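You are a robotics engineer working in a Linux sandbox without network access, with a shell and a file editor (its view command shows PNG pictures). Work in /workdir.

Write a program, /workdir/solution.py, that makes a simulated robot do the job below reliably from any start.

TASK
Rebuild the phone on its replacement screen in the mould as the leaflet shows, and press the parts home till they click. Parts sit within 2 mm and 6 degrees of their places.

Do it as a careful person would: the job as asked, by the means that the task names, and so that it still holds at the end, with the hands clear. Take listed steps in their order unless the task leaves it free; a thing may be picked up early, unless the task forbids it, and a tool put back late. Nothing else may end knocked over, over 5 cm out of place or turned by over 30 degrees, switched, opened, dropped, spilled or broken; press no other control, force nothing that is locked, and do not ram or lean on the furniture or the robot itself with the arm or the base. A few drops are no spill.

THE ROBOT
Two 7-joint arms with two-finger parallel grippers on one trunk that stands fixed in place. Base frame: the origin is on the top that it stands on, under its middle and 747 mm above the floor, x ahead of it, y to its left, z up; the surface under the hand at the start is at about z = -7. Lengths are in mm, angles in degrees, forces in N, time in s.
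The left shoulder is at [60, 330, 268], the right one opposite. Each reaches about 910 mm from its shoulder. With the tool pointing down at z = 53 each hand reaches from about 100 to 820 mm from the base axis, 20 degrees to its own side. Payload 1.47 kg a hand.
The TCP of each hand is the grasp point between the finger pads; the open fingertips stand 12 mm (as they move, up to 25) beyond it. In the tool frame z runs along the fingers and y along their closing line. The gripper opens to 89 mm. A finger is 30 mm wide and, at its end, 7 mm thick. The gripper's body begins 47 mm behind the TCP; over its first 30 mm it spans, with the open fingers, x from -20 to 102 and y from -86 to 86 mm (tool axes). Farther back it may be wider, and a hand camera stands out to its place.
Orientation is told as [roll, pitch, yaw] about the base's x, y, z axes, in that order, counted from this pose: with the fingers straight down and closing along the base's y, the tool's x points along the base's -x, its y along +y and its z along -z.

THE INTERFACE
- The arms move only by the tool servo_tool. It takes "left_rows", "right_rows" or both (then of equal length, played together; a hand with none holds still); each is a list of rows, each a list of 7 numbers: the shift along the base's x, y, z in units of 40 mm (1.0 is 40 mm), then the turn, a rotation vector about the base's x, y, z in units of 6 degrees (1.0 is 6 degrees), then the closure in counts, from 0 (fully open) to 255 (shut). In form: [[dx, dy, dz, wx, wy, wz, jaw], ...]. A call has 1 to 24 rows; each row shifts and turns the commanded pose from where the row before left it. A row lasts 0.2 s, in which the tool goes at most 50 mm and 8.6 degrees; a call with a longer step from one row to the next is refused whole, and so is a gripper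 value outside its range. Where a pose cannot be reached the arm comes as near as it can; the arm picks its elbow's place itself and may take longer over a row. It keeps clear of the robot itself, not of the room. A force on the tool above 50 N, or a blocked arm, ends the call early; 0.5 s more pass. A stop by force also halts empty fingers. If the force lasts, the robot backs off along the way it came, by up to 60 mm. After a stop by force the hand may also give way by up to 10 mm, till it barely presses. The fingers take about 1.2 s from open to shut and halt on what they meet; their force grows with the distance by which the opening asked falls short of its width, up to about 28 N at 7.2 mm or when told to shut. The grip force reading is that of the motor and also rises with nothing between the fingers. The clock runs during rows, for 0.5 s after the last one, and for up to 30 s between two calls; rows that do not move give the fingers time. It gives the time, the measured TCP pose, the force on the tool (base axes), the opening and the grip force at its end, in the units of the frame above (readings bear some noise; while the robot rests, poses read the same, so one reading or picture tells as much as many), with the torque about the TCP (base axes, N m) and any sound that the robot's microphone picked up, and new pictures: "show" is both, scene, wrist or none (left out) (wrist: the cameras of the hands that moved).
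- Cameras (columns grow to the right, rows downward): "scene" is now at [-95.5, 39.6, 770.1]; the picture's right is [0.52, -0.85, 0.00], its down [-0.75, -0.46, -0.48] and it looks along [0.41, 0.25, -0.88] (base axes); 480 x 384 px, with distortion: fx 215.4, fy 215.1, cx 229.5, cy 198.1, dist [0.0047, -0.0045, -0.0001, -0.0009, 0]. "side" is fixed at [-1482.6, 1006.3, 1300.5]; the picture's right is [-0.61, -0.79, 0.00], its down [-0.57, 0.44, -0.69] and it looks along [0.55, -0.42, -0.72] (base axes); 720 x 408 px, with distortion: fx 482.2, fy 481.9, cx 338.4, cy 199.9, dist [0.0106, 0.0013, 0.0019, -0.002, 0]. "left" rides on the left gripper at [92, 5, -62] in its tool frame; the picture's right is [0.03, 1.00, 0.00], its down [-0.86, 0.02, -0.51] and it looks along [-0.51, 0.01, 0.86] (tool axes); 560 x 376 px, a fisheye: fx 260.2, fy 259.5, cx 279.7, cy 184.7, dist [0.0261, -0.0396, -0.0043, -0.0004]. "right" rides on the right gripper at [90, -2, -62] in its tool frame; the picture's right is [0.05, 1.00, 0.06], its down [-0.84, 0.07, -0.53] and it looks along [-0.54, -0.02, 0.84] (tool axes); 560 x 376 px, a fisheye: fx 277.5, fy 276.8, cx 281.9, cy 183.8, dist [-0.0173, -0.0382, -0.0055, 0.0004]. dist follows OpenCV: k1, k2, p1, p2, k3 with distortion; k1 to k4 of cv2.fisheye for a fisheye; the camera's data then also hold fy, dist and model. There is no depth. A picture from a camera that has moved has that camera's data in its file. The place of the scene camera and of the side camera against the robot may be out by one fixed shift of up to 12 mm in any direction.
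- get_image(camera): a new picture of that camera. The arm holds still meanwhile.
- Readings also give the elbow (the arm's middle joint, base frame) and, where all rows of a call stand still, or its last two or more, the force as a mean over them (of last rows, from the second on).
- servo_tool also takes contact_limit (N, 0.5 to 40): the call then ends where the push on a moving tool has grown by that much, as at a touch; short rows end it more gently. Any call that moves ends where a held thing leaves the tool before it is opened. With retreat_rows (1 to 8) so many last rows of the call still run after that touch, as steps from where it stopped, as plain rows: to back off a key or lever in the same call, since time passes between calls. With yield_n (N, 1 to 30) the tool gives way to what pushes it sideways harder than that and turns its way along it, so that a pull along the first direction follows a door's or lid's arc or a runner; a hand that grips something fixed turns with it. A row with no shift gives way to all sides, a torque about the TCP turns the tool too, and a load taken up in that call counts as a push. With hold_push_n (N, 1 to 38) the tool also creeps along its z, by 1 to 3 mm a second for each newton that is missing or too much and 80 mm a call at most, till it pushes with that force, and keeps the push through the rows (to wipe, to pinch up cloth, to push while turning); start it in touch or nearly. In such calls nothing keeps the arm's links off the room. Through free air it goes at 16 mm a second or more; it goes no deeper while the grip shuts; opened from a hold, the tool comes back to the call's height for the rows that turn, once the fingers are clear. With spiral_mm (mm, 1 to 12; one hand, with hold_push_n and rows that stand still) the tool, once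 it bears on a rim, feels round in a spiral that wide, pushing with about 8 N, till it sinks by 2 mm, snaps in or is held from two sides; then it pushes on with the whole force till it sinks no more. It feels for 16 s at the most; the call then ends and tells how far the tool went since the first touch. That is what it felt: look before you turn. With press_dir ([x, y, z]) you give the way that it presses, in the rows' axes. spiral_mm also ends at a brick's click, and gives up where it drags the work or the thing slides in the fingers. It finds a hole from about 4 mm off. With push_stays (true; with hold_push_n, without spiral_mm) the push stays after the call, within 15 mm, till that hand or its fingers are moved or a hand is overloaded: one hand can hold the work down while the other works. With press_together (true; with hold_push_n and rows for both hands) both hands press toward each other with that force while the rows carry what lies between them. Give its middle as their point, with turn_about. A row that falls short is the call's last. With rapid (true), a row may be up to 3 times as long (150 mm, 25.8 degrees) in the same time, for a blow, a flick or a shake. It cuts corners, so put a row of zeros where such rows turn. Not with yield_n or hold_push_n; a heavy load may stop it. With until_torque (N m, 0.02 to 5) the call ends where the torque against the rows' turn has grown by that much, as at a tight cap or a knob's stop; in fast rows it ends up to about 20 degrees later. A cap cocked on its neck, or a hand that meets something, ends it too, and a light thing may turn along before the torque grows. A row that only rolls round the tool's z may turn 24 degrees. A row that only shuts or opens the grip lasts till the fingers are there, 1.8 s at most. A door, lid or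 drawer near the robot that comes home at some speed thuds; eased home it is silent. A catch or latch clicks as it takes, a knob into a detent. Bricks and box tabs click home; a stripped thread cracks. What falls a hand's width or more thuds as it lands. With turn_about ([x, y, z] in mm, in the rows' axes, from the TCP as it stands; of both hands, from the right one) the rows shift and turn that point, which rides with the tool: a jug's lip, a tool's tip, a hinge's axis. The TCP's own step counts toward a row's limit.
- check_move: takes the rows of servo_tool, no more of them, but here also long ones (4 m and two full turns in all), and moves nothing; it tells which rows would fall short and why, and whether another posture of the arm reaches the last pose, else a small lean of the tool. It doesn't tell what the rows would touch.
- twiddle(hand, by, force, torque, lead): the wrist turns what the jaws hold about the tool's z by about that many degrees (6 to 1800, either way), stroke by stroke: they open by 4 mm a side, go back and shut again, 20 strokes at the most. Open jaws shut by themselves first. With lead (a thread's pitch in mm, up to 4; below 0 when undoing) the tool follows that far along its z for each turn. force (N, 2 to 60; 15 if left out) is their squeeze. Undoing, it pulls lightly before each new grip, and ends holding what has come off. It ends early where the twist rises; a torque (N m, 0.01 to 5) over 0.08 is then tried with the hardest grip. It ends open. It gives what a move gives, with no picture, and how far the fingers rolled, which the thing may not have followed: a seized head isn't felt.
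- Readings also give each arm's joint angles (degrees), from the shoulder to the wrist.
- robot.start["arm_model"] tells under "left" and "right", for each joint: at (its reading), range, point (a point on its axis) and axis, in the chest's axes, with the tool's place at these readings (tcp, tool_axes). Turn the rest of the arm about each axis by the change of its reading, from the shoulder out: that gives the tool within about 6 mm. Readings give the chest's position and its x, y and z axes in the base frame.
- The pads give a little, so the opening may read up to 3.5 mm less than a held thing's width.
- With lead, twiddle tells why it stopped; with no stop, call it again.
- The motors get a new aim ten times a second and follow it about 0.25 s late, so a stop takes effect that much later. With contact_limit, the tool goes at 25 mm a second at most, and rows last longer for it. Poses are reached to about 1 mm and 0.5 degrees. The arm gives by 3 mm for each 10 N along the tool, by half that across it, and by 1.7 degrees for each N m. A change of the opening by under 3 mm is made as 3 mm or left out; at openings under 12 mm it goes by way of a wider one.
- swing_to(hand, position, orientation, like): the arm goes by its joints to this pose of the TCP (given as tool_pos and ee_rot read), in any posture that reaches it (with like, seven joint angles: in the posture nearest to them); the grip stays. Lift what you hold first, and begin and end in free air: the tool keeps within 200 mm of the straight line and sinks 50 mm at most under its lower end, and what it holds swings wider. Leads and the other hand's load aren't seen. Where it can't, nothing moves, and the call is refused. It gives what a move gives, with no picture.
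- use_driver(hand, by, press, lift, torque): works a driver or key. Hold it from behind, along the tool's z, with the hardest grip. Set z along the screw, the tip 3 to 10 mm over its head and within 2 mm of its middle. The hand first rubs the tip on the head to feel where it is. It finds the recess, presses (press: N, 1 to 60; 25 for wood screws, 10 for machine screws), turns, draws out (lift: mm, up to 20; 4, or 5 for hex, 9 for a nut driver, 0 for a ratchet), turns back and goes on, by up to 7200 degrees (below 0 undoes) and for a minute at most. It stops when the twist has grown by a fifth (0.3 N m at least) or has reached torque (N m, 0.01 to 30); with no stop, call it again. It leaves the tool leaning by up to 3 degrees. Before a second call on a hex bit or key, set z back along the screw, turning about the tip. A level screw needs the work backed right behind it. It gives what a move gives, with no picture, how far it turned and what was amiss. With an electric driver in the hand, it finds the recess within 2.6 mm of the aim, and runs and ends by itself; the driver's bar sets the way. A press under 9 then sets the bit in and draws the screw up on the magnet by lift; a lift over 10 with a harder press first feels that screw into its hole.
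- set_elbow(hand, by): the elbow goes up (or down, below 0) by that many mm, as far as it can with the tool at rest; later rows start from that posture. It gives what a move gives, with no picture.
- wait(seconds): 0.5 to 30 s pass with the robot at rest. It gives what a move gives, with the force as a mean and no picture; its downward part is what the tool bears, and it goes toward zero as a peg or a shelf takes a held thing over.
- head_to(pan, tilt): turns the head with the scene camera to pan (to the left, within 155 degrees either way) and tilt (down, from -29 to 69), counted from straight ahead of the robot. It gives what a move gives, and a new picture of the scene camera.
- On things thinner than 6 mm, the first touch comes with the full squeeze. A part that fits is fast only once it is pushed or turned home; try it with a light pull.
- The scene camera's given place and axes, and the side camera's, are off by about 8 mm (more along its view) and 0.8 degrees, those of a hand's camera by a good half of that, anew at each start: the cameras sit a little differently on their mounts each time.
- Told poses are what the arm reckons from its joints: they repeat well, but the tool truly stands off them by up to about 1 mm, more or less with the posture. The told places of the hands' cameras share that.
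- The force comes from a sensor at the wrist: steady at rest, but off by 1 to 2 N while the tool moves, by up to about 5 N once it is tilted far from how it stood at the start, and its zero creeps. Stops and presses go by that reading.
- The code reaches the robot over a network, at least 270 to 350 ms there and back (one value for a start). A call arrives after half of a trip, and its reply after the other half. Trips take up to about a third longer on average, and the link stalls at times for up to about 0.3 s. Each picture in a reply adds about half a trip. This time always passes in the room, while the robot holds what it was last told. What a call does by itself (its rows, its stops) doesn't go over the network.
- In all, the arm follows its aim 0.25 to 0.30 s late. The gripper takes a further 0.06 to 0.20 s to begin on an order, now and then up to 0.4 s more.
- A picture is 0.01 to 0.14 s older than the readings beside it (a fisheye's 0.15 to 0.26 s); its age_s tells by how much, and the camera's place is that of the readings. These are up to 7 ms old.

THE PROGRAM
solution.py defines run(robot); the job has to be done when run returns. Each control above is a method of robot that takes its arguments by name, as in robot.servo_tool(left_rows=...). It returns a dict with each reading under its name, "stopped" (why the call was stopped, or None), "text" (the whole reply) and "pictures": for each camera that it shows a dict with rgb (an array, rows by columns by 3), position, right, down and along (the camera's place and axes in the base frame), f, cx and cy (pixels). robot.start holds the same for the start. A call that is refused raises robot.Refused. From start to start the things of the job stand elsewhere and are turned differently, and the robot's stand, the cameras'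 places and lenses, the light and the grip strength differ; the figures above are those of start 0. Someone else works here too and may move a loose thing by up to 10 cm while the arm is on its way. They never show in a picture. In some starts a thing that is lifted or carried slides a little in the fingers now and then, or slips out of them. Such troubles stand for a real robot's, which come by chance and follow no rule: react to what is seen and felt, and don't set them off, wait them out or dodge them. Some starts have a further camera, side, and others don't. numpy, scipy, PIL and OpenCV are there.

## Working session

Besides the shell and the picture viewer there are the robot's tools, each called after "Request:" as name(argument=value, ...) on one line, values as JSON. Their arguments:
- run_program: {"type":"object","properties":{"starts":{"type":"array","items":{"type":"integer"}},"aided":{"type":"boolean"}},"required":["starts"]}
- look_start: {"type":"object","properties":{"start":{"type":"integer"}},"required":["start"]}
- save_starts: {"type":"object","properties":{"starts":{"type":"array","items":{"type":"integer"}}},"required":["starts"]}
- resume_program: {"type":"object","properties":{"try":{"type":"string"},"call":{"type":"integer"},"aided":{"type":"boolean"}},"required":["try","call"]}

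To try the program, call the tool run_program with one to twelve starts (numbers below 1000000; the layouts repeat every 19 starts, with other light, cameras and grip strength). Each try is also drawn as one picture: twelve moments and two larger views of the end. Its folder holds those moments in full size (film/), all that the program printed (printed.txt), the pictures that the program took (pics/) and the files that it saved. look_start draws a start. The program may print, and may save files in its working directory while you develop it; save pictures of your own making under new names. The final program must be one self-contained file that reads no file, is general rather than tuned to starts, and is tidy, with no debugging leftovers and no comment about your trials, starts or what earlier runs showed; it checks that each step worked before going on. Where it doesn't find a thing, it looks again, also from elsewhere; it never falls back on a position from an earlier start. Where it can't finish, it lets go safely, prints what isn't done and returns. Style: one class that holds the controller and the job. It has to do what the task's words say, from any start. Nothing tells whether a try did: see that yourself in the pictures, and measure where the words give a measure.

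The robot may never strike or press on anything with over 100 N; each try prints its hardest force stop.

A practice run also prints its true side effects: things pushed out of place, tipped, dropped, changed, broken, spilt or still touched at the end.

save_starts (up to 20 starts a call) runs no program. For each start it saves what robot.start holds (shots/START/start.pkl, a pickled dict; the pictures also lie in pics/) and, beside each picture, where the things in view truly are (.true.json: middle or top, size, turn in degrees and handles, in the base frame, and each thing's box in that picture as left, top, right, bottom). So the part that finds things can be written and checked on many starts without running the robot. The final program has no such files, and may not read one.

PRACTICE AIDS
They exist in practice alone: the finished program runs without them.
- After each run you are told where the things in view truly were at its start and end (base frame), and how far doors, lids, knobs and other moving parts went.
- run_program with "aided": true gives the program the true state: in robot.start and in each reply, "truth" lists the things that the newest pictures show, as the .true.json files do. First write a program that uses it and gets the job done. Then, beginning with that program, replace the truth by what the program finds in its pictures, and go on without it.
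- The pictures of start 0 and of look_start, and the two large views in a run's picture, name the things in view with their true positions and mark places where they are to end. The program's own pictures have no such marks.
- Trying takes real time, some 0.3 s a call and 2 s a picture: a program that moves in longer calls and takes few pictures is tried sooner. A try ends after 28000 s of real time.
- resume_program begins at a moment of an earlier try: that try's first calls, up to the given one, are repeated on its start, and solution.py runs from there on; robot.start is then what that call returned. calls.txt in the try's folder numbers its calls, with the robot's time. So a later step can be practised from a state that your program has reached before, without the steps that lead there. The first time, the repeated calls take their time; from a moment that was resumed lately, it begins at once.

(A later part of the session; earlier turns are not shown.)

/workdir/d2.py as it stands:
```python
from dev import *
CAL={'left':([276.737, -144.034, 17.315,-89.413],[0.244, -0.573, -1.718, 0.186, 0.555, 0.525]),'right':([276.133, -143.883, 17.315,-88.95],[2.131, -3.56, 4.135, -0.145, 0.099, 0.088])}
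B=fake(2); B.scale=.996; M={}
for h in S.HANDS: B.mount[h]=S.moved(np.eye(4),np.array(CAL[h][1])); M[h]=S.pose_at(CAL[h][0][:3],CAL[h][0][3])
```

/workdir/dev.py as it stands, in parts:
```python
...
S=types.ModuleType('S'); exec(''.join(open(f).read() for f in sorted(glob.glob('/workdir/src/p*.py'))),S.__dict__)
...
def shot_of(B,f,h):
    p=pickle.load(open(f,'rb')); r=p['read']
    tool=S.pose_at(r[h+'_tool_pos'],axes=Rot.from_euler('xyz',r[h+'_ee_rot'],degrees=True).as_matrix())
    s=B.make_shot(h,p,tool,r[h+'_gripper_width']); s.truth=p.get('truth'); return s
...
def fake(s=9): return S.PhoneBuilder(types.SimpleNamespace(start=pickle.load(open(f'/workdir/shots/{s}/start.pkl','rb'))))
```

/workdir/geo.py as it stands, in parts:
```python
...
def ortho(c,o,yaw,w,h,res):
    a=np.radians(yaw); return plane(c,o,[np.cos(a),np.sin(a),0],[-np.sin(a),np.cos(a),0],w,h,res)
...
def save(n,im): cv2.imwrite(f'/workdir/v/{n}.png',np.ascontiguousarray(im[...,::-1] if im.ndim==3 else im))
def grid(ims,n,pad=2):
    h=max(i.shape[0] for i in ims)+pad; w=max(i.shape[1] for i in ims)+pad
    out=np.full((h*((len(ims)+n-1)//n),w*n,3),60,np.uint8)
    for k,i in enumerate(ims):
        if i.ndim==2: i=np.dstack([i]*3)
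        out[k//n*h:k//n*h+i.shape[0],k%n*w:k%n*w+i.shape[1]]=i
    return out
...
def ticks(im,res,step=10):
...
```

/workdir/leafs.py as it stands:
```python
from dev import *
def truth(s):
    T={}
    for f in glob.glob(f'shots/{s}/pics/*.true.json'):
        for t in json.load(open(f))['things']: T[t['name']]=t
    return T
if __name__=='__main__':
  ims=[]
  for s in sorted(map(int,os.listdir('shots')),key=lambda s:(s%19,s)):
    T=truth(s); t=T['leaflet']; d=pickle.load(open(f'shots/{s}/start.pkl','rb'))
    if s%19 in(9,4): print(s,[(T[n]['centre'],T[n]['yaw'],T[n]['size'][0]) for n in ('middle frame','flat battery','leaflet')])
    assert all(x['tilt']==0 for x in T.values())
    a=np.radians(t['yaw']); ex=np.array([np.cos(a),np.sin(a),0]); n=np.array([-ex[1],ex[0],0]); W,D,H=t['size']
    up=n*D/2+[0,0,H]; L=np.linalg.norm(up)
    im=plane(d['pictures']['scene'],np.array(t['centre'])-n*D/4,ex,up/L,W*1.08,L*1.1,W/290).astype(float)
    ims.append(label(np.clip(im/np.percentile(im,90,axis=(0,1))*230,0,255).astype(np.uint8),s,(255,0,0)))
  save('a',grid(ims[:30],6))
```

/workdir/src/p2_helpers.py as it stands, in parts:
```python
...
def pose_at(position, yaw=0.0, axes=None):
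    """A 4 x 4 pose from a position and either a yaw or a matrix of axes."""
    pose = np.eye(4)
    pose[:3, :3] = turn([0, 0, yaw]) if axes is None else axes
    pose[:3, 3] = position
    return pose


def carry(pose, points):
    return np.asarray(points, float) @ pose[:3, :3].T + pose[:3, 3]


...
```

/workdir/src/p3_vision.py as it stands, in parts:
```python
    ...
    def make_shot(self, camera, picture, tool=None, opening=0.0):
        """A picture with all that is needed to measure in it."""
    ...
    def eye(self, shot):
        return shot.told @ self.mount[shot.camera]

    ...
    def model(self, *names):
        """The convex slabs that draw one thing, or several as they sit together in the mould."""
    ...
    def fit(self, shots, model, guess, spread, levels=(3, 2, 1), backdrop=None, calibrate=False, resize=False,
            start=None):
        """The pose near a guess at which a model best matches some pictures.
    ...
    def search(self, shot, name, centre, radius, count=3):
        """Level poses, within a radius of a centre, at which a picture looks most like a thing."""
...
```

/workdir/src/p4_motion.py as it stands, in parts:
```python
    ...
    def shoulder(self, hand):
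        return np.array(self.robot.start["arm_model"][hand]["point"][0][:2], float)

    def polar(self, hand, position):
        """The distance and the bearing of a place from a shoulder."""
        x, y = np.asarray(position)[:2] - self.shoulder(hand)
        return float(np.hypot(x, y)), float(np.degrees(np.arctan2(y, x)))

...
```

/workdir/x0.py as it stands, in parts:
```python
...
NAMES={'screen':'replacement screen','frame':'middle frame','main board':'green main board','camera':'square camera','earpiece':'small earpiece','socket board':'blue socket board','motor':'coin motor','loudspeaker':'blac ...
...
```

```bash
cd /workdir
cat > t4.py <<'E'
from leafs import *
MM={}
for s in range(19):
    T=truth(s); B=fake(s)
    sh=B.make_shot('scene',B.robot.start['pictures']['scene'])
    F=[B.fit([sh],B.model('mould'),c.pose,[20,20,.01,.01,.01,10],levels=(1,1)) for c in B.search(sh,'mould',np.array([280,0,15.]),520,4)]
    M=F[0].pose; z=T['middle frame']['foot_top_z'][0]+6.5; e=sh.told[:3,3]; M[:3,3]=e+(M[:3,3]-e)*(z-e[2])/(M[2,3]-e[2]); MM[s]=M
    I=np.linalg.inv(M); P=np.array([S.carry(I,T[n]['centre']) for n in NAMES.values() if n in T])
    L=T['leaflet']; Lp=S.pose_at(L['centre'],L['yaw']); c=S.carry(I@Lp,[[-L['size'][0]/2,-L['size'][1]/2,0],[L['size'][0]/2,-L['size'][1]/2,0]])[:,:2]
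    a,b=P[P[:,0]<0],P[P[:,0]>0]
    print('%2d'%s,np.array([f.likeness for f in F]),'x',a[:,0].min().round(),a[:,0].max().round(),b[:,0].min().round(),b[:,0].max().round(),'y',P[:,1].min().round(),P[:,1].max().round(),'leaf',c.round().ravel(),'shoulders',*[S.carry(I,np.r_[B.shoulder(h),0])[:2].round() for h in S.HANDS])
pickle.dump(MM,open('moulds.pkl','wb'))
T=truth(18); B=fake(18)
for k,n in NAMES.items(): print(k,T[n]['centre'][:2],T[n]['yaw'],np.round(B.polar('left',T[n]['centre'])),end='; ')
E
python3 t4.py
```

```text
 0 [0.85 0.61 0.52 0.54] x -327.0 -154.0 177.0 357.0 y -122.0 14.0 leaf [-121.  111.  253.  226.] shoulders [ -39. -221.] [ 621. -222.]
 1 [0.84 0.43 0.51 0.35] x -315.0 -136.0 154.0 385.0 y -126.0 47.0 leaf [-85. 141. 311. 154.] shoulders [-457.  108.] [  55. -309.]
 2 [0.9  0.57 0.34 0.53] x -363.0 -147.0 199.0 386.0 y -87.0 124.0 leaf [-182.  249.  219.  243.] shoulders [-473. -194.] [ 187. -203.]
 3 [0.89 0.65 0.31 0.51] x -339.0 -140.0 179.0 376.0 y -24.0 84.0 leaf [-315.  211.   77.  171.] shoulders [  40. -282.] [536. 153.]
 4 [0.91 0.56 0.62 0.53] x -335.0 -190.0 195.0 379.0 y -72.0 112.0 leaf [-227.  231.  178.  203.] shoulders [-370. -151.] [ 285. -231.]
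 5 [0.9  0.43 0.63 0.46] x -341.0 -161.0 193.0 426.0 y -123.0 -13.0 leaf [-219.  206.  171.  209.] shoulders [ -44. -268.] [ 615. -229.]
 6 [0.91 0.64 0.33 0.43] x -395.0 -184.0 216.0 395.0 y -119.0 -3.0 leaf [-134.  231.  261.  190.] shoulders [ -43. -234.] [ 614. -176.]
 7 [0.9  0.55 0.56 0.56] x -370.0 -191.0 193.0 396.0 y -83.0 30.0 leaf [-270.  220.  151.  114.] shoulders [-131. -252.] [ 525. -184.]
 8 [0.89 0.61 0.62 0.61] x -386.0 -217.0 177.0 362.0 y -56.0 47.0 leaf [-120.  192.  328.  130.] shoulders [ -24. -146.] [ 635. -123.]
 9 [0.9  0.57 0.52 0.48] x -360.0 -200.0 184.0 383.0 y -99.0 67.0 leaf [-177.  157.  242.  138.] shoulders [-356. -223.] [ 303. -253.]
10 [0.89 0.59 0.58 0.56] x -361.0 -177.0 183.0 406.0 y -116.0 27.0 leaf [-210.  122.  238.  116.] shoulders [-364. -220.] [ 296. -228.]
11 [0.89 0.54 0.54 0.53] x -325.0 -146.0 153.0 378.0 y -97.0 47.0 leaf [-202.  169.  216.  202.] shoulders [ -21. -151.] [ 639. -157.]
12 [0.87 0.56 0.46 0.3 ] x -327.0 -132.0 226.0 447.0 y -111.0 34.0 leaf [-118.  226.  268.  182.] shoulders [-293. -204.] [ 366. -233.]
13 [0.91 0.54 0.32 0.3 ] x -332.0 -139.0 173.0 355.0 y 19.0 141.0 leaf [-55. 186. 347. 227.] shoulders [ -79. -119.] [580. -97.]
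14 [0.87 0.55 0.52 0.2 ] x -406.0 -254.0 160.0 388.0 y -107.0 62.0 leaf [-132.  118.  264.  119.] shoulders [-434. -204.] [ 223. -271.]
15 [0.89 0.51 0.56 0.57] x -380.0 -202.0 186.0 426.0 y -126.0 26.0 leaf [-199.  120.  223.  182.] shoulders [-328. -290.] [ 331. -285.]
16 [0.9  0.56 0.55 0.31] x -379.0 -213.0 205.0 421.0 y -122.0 93.0 leaf [-126.  178.  311.  104.] shoulders [-306. -242.] [ 353. -273.]
17 [0.87 0.63 0.51 0.36] x -335.0 -159.0 226.0 423.0 y -1.0 91.0 leaf [-48. 188. 355. 223.] shoulders [ -41. -187.] [ 619. -198.]
18 [0.91 0.57 0.54 0.5 ] x -370.0 -170.0 160.0 367.0 y -77.0 36.0 leaf [-123.  207.  266.  156.] shoulders [-320. -183.] [ 339. -224.]
screen [210.0, -246.0] -161.0 [595. -75.]; frame [200.0, -142.0] 0.0 [492. -73.]; main board [179.0, 289.0] 100.0 [126. -19.]; camera [163.0, 386.0] 102.0 [117.  29.]; earpiece [268.0, 327.0] 99.0 [208.  -1.]; socket board [278.0, 258.0] -99.0 [230. -18.]; motor [259.0, 387.0] 89.0 [207.  16.]; loudspeaker [288.0, 194.0] -73.0 [265. -31.]; battery [193.0, 198.0] 96.0 [187. -45.]; shield [172.0, 329.0] -72.0 [112.  -1.]; cover [230.0, -348.0] 3.0 [699. -76.]; 
```

```bash
cd /workdir && cat >> dev.py <<'E'
def cam(B,s): E=B.eye(s); return dict(s.lens,position=E[:3,3],right=E[:3,0],down=E[:3,1],along=E[:3,2])
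def gam(im,g=.65): return (255*(np.clip(im,0,255)/255.)**g).astype(np.uint8)
E
cat > t3.py <<'E'
from d2 import *
h='left'; ims=[]
for run,t,c,y,w in [('020',f'camera_v{i}',(380.05,152.63,14),-117.4,24) for i in range(3)]+[('020',f'came_s{i}',(293.4,-194.2,25),-90,24) for i in range(3)]+[('021','battery_held',(170.6,76.7,11),45,70),('021','motor_v1',(247,149,11),45,70),('021','motor_v1',(380,152.6,11),45,24),('021','socket_board_v0',(330.5,107,11),45,24),('021','loudspeaker_v0',(280,60,11),45,70),('021','battery_v1',(229.6,5.7,11),45,70)]:
    s=shot_of(B,f'runs/{run}_start2/{t}.pkl',h); ims.append(ticks(gam(ortho(cam(B,s),c,y,w,w,w/280),.55),w/280,10 if w>30 else 5))
save('a',grid(ims,6))
E
python3 t3.py
```

```text
(no output)
```

View /workdir/v/a.png

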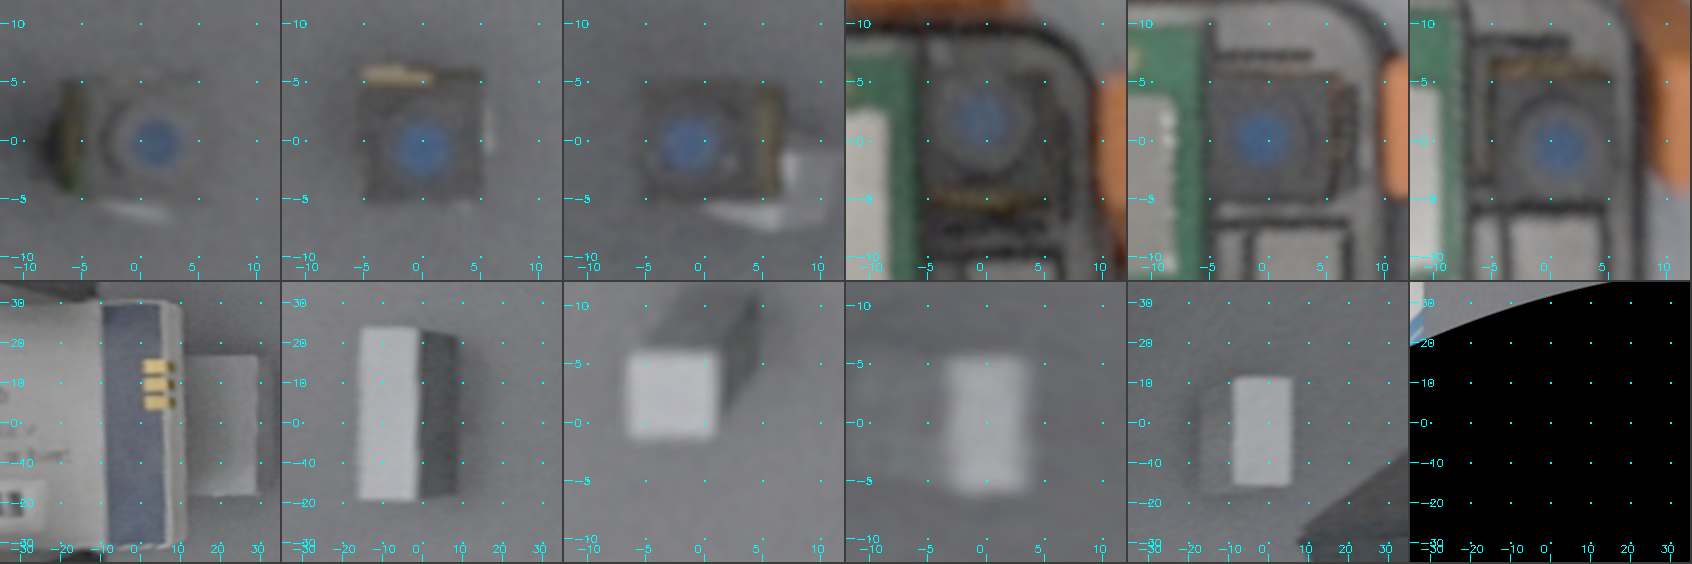

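```bash
cd /workdir && ls && wc -l src/*.py && cat build.sh
```

```text
__pycache__
ba1.py
base.py
build.sh
cal9.pkl
d2.py
dev.py
e.py
e1.py
e2.py
e3.py
e4.py
e5.py
e6.py
e7.py
e8.py
e9.py
geo.py
lay.py
leafs.py
moulds.pkl
pics
runs
sh.py
shots
solution.py
src
start0
summ.py
t1.py
t2.py
t3.py
t4.py
v
x0.py
x1.py
   11 src/p0_head.py
  121 src/p1_models.py
   12 src/p1b_consts.py
   80 src/p2_helpers.py
  280 src/p3_vision.py
  112 src/p4_motion.py
  616 total
#!/bin/bash
# build.sh [experiment.py]  -> solution.py
cd /workdir; if [ -n "$1" ]; then cat src/p*.py x0.py $1 > solution.py; else cat src/p*.py > solution.py; fi; python3 -m py_compile solution.py
```

```bash
cd /workdir && cat src/p0_head.py src/p1_models.py src/p1b_consts.py src/p2_helpers.py
```

```text
"""Rebuilds a phone in its mould, part by part, as the leaflet shows.

Things are found by matching drawn models of them against the pictures of the
hand cameras. Lengths are in mm, angles in degrees and forces in N.
"""
from types import SimpleNamespace

import cv2
import numpy as np
from scipy.spatial.transform import Rotation

COLOURS = {
    "plate": (120, 120, 125), "pad": (42, 42, 42), "white": (185, 182, 172), "orange": (205, 105, 25),
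    "steel": (150, 150, 145), "black": (32, 32, 32), "label": (175, 175, 175), "print": (95, 95, 95),
    "amber": (165, 100, 20), "green": (45, 90, 55), "copper": (205, 140, 105), "gold": (220, 180, 90),
    "blue": (35, 50, 105), "navy": (55, 60, 80), "red": (150, 50, 35), "yellow": (215, 170, 45),
    "grey": (52, 52, 52), "tape": (36, 36, 36), "lens": (50, 65, 115), "brass": (95, 75, 40),
}
SHAPES = {
    "mould": [
        ("plate", -84.3, 84.3, -49.8, 49.8, -20, -12, 5),
        ("label", -30, 30, -47.5, -40.6, -12, -12, 0),
        ("print", -27.5, 27.5, -45.3, -42.8, -12, -12, 0),
        ("steel", -79, -73, -44.6, -38.6, -12, -11, 3),
        ("steel", -79, -73, 38.6, 44.6, -12, -11, 3),
        ("steel", 73, 79, -44.6, -38.6, -12, -11, 3),
        ("steel", 73, 79, 38.6, 44.6, -12, -11, 3),
        ("pad", -53.9, 53.9, -21.3, 21.3, -12, 0, 0),
        ("white", -52, -37.6, 29.2, 36.4, -12, 7.2, 1),
        ("white", -52, -37.6, -36.4, -29.2, -12, 7.2, 1),
        ("white", -67.8, -60.6, 11, 22.4, -12, 7.2, 1),
        ("white", -67.8, -60.6, -22.4, -11, -12, 7.2, 1),
        ("orange", 37.6, 52, 29.2, 36.4, -12, 7.2, 1),
        ("orange", 37.6, 52, -36.4, -29.2, -12, 7.2, 1),
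        ("orange", 60.6, 67.8, 11, 22.4, -12, 7.2, 1),
        ("orange", 60.6, 67.8, -22.4, -11, -12, 7.2, 1),
    ],
    "screen": [
        ("black", -60, 60, -28.5, 28.5, 0, 1.6, 7.5),
        ("steel", -59.7, 59.7, -28.2, 28.2, 1.6, 2.1, 7.2),
        ("tape", -57.3, -50.7, -19.3, 19.3, 2.1, 2.1, 0),
        ("amber", -53, 21, -16.4, -7.5, 2.1, 2.1, 0),
        ("tape", 21, 28.5, -17.3, -7, 2.1, 2.1, 0),
        ("label", -9.5, 19, 6.5, 21, 2.1, 2.1, 0),
        ("print", -5.7, 14.5, 9.5, 18.3, 2.1, 2.1, 0),
    ],
    "frame": [
        ("black", -60, 60, -28.5, 28.5, 0, 1.2, 7.5),
        ("steel", -59, 59, -27.5, 27.5, 1.2, 1.2, 6.5),
        ("tape", -25, 5.6, 9.4, 18.6, 1.2, 1.2, 0),
        ("tape", -28.9, 1.8, -18.6, -9.4, 1.2, 1.2, 0),
        ("amber", -35.8, 22.3, -3.3, 3.3, 1.2, 1.2, 0),
        ("black", -60, 60, -28.5, 28.5, 1.2, 2.4, 7.5, 1.0),
        ("black", -37.7, -36.5, -26, 26, 1.2, 3.5, 0),
        ("black", 22.9, 24.1, -26, 26, 1.2, 3.5, 0),
        ("black", -36.5, -24.5, 24, 25, 1.2, 3.5, 0),
        ("black", -36.5, -24.5, -25, -24, 1.2, 3.5, 0),
        ("black", 10.8, 22.9, 24, 25, 1.2, 3.5, 0),
        ("black", 10.8, 22.9, -25, -24, 1.2, 3.5, 0),
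        ("black", -53.2, -40.4, -26.4, -13.6, 1.2, 2.3, 6.4, 0.8),
        ("black", -56.5, -38.9, -12.8, -12, 1.2, 2.3, 0),
        ("black", 43.7, 44.5, -8, 27, 1.2, 2.3, 0),
        ("black", 44.5, 53.5, 22.4, 23.2, 1.2, 2.3, 0),
        ("black", 44.5, 56.5, 9.7, 10.5, 1.2, 2.3, 0),
        ("black", 56.3, 57.1, 10, 20.5, 1.2, 2.3, 0),
        ("black", 44.5, 56.4, 7.5, 8.3, 1.2, 2.3, 0),
        ("black", 44.5, 56.4, -8.3, -7.5, 1.2, 2.3, 0),
        ("black", 47.1, 47.9, -7.5, 7.5, 1.2, 2.3, 0),
        ("black", 55.6, 56.4, -7.5, 7.5, 1.2, 2.3, 0),
    ],
    "main board": [
        ("green", -15.6, 3, -25.5, 25.5, 0, 1.2, 0.5),
        ("green", 2, 15.6, -23.4, -9.1, 0, 1.2, 0.5),
        ("steel", -13.9, 0.9, 4, 20, 1.2, 2.2, 0),
        ("copper", -12.9, 0.1, -12, 1, 1.2, 2.2, 0),
        ("grey", 5.4, 13.1, -20.2, -12.4, 1.2, 1.8, 0),
        ("grey", -10.8, -2, -21.2, -17.3, 1.2, 1.8, 0),
        ("gold", -8.2, -4.5, -21, -17.4, 1.8, 1.8, 0),
    ],
    "camera": [
        ("brass", -5.35, 5.35, -5.35, 5.35, 0, 2, 0.5),
        ("grey", -5.35, 5.35, -5.35, 5.35, 2, 4, 0.5),
        ("pad", -3.7, 3.7, -3.7, 3.7, 4, 5, 3.7),
        ("lens", -2.2, 2.2, -2.2, 2.2, 5, 5, 2.2),
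    ],
    "earpiece": [
        ("steel", -3.5, 3.5, -6.75, 6.75, 0, 3, 0.7),
        ("red", -2, 2, -5, 5, 3, 3, 0),
    ],
    "socket board": [
        ("blue", -8.6, 8.6, -17.4, 17.4, 0, 1.2, 0.7),
        ("steel", -8.8, -1, -10.5, -1.6, 1.2, 2.1, 0),
        ("grey", 3, 6.8, 2.4, 12.4, 1.2, 1.9, 0),
        ("gold", 3.8, 6, 2.9, 11.8, 1.9, 1.9, 0),
        ("label", -3.3, -1.7, 9.1, 10.1, 1.2, 1.2, 0),
        ("label", -6.5, -4.9, 5.7, 6.7, 1.2, 1.2, 0),
        ("label", -3.3, -1.7, 2.2, 3.2, 1.2, 1.2, 0),
    ],
    "motor": [
        ("steel", -4.85, 4.85, -4.85, 4.85, 0, 3.2, 4.85),
        ("yellow", -3.7, 3.7, -3.7, 3.7, 3.2, 3.2, 3.7),
    ],
    "loudspeaker": [
        ("grey", -8.6, 8.6, -16.4, 16.4, 0, 2.8, 1.2),
        ("label", -6.2, 6.2, -2.1, 14.2, 2.8, 2.8, 0),
        ("label", -6.2, 6.2, -13.7, -9.1, 2.8, 2.8, 0),
    ],
    "battery": [
        ("steel", -29, 29, -23.2, 23.2, 0, 4.3, 1.2),
        ("navy", 17.3, 28.5, -22.7, 22.7, 4.3, 4.3, 0),
        ("gold", 25, 29, 2.3, 12, 4.3, 4.3, 0),
        ("label", -26, 6, -19.7, -9.9, 4.3, 4.3, 0),
        ("print", -22.5, 2, -17, -12, 4.3, 4.3, 0),
        ("print", -25.6, -1, 4.9, 8.1, 4.3, 4.3, 0),
        ("print", -25.6, -3.8, 13.9, 17.2, 4.3, 4.3, 0),
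    ],
    "shield": [
        ("steel", -9.1, 4.9, -25.2, 25.2, 0, 1.5, 0.7),
        ("grey", 4.9, 9.1, -25.2, 25.2, 0, 1.5, 0),
        ("gold", -5, -2.4, 20, 22.6, 1.5, 1.5, 1.3),
        ("gold", -5, -2.4, -22.6, -20, 1.5, 1.5, 1.3),
        ("print", -6.3, -5.7, -16.5, 16.5, 1.5, 1.5, 0),
        ("print", 1.4, 2, -16.5, 16.5, 1.5, 1.5, 0),
    ],
    "cover": [
        ("blue", -60, 60, -28.5, 28.5, 0, 4.1, 7.5),
        ("black", 42.5, 55.8, 1.8, 23.5, 4.1, 4.4, 5),
        ("steel", 45.7, 54.1, 12.8, 21.2, 4.4, 4.4, 4.2),
        ("navy", 47.2, 52.6, 14.3, 19.7, 4.4, 4.4, 2.7),
        ("white", 47.2, 51.4, 4.5, 8.7, 4.4, 4.4, 2.1),
    ],
}
MOUNT_SPREAD = (6.0, 6.0, 6.0, 0.5, 0.5, 0.5)
ARM_WOBBLE = (0.15, 0.15, 0.15, 0.06, 0.06, 0.06, 0.0)
HANDS = ("left", "right")
SIDE = {"left": 1, "right": -1}
FULL_OPENING = 88.8
SYMMETRY = {"camera": 90, "earpiece": 180, "motor": 1}
SEATS = {
    "mould": (0, 0, 0), "screen": (0, 0, 0), "frame": (0, 0, 2.1), "main board": (40.2, 0, 3.3),
    "camera": (50.4, 16.4, 3.3), "earpiece": (51.7, 0, 3.3), "socket board": (-47.5, 5.8, 3.3),
    "motor": (-46.8, -20, 3.3), "loudspeaker": (-47.5, 5.8, 5.4), "battery": (-6.8, 0, 3.3),
    "shield": (33.9, 0, 5.5), "cover": (0, 0, 4.5),
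}


def wrap(angle, period=360.0):
    return (angle + period / 2) % period - period / 2


def unit(vector):
    return vector / np.linalg.norm(vector)


def turn(rotation_vector):
    return Rotation.from_rotvec(rotation_vector, degrees=True).as_matrix()


def pose_at(position, yaw=0.0, axes=None):
    """A 4 x 4 pose from a position and either a yaw or a matrix of axes."""
    pose = np.eye(4)
    pose[:3, :3] = turn([0, 0, yaw]) if axes is None else axes
    pose[:3, 3] = position
    return pose


def carry(pose, points):
    return np.asarray(points, float) @ pose[:3, :3].T + pose[:3, 3]


def yaw_of(pose):
    return float(np.degrees(np.arctan2(pose[1, 0] - pose[0, 1], pose[0, 0] + pose[1, 1])))


def tilt_of(pose):
    return float(np.degrees(np.arccos(np.clip(pose[2, 2], -1, 1))))


def between(start, end):
    """The shift and the rotation vector that take one pose to another, in the axes of the first."""
    step = np.linalg.inv(start) @ end
    return np.r_[step[:3, 3], Rotation.from_matrix(step[:3, :3]).as_rotvec(degrees=True)]


def moved(pose, twist):
    return pose @ pose_at(twist[:3], axes=turn(twist[3:6]))


def blur(image, sigma):
    return cv2.GaussianBlur(image, (0, 0), sigma)


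def tones(image):
    """Brightness and two colour contrasts, on a scale that treats dark and bright parts alike."""
    mix = np.array([[0.33, 0.34, 0.33], [0.8, -0.8, 0.0], [-0.35, -0.35, 0.7]], np.float32)
    return cv2.transform(np.sqrt(np.maximum(image, 0) + 4).astype(np.float32), mix)


def outline(x0, x1, y0, y1, radius):
    """The corners of a rectangle with rounded corners."""
    radius = min(radius, (x1 - x0) / 2, (y1 - y0) / 2)
    centres = [(x1 - radius, y1 - radius), (x0 + radius, y1 - radius),
               (x0 + radius, y0 + radius), (x1 - radius, y0 + radius)]
    arc = np.linspace(0, np.pi / 2, 1 if radius <= 0 else 3 if radius < 2 else 6)
    return np.array([(x + radius * np.cos(a + k * np.pi / 2), y + radius * np.sin(a + k * np.pi / 2))
                     for k, (x, y) in enumerate(centres) for a in arc])


def at_height(corners, z):
    return np.c_[corners, np.full(len(corners), z)]


class PhoneBuilder:
    """The controller of the robot and the job that it does."""

    def __init__(self, robot):
        self.robot = robot
        self.reading = robot.start
        self.aim = {hand: self.tool(hand) for hand in HANDS}
        self.jaw = {hand: 0 for hand in HANDS}
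        self.heard = []
        self.scale = 1.0
        self.mount = {camera: np.eye(4) for camera in HANDS + ("scene",)}
        self.models = {}
```

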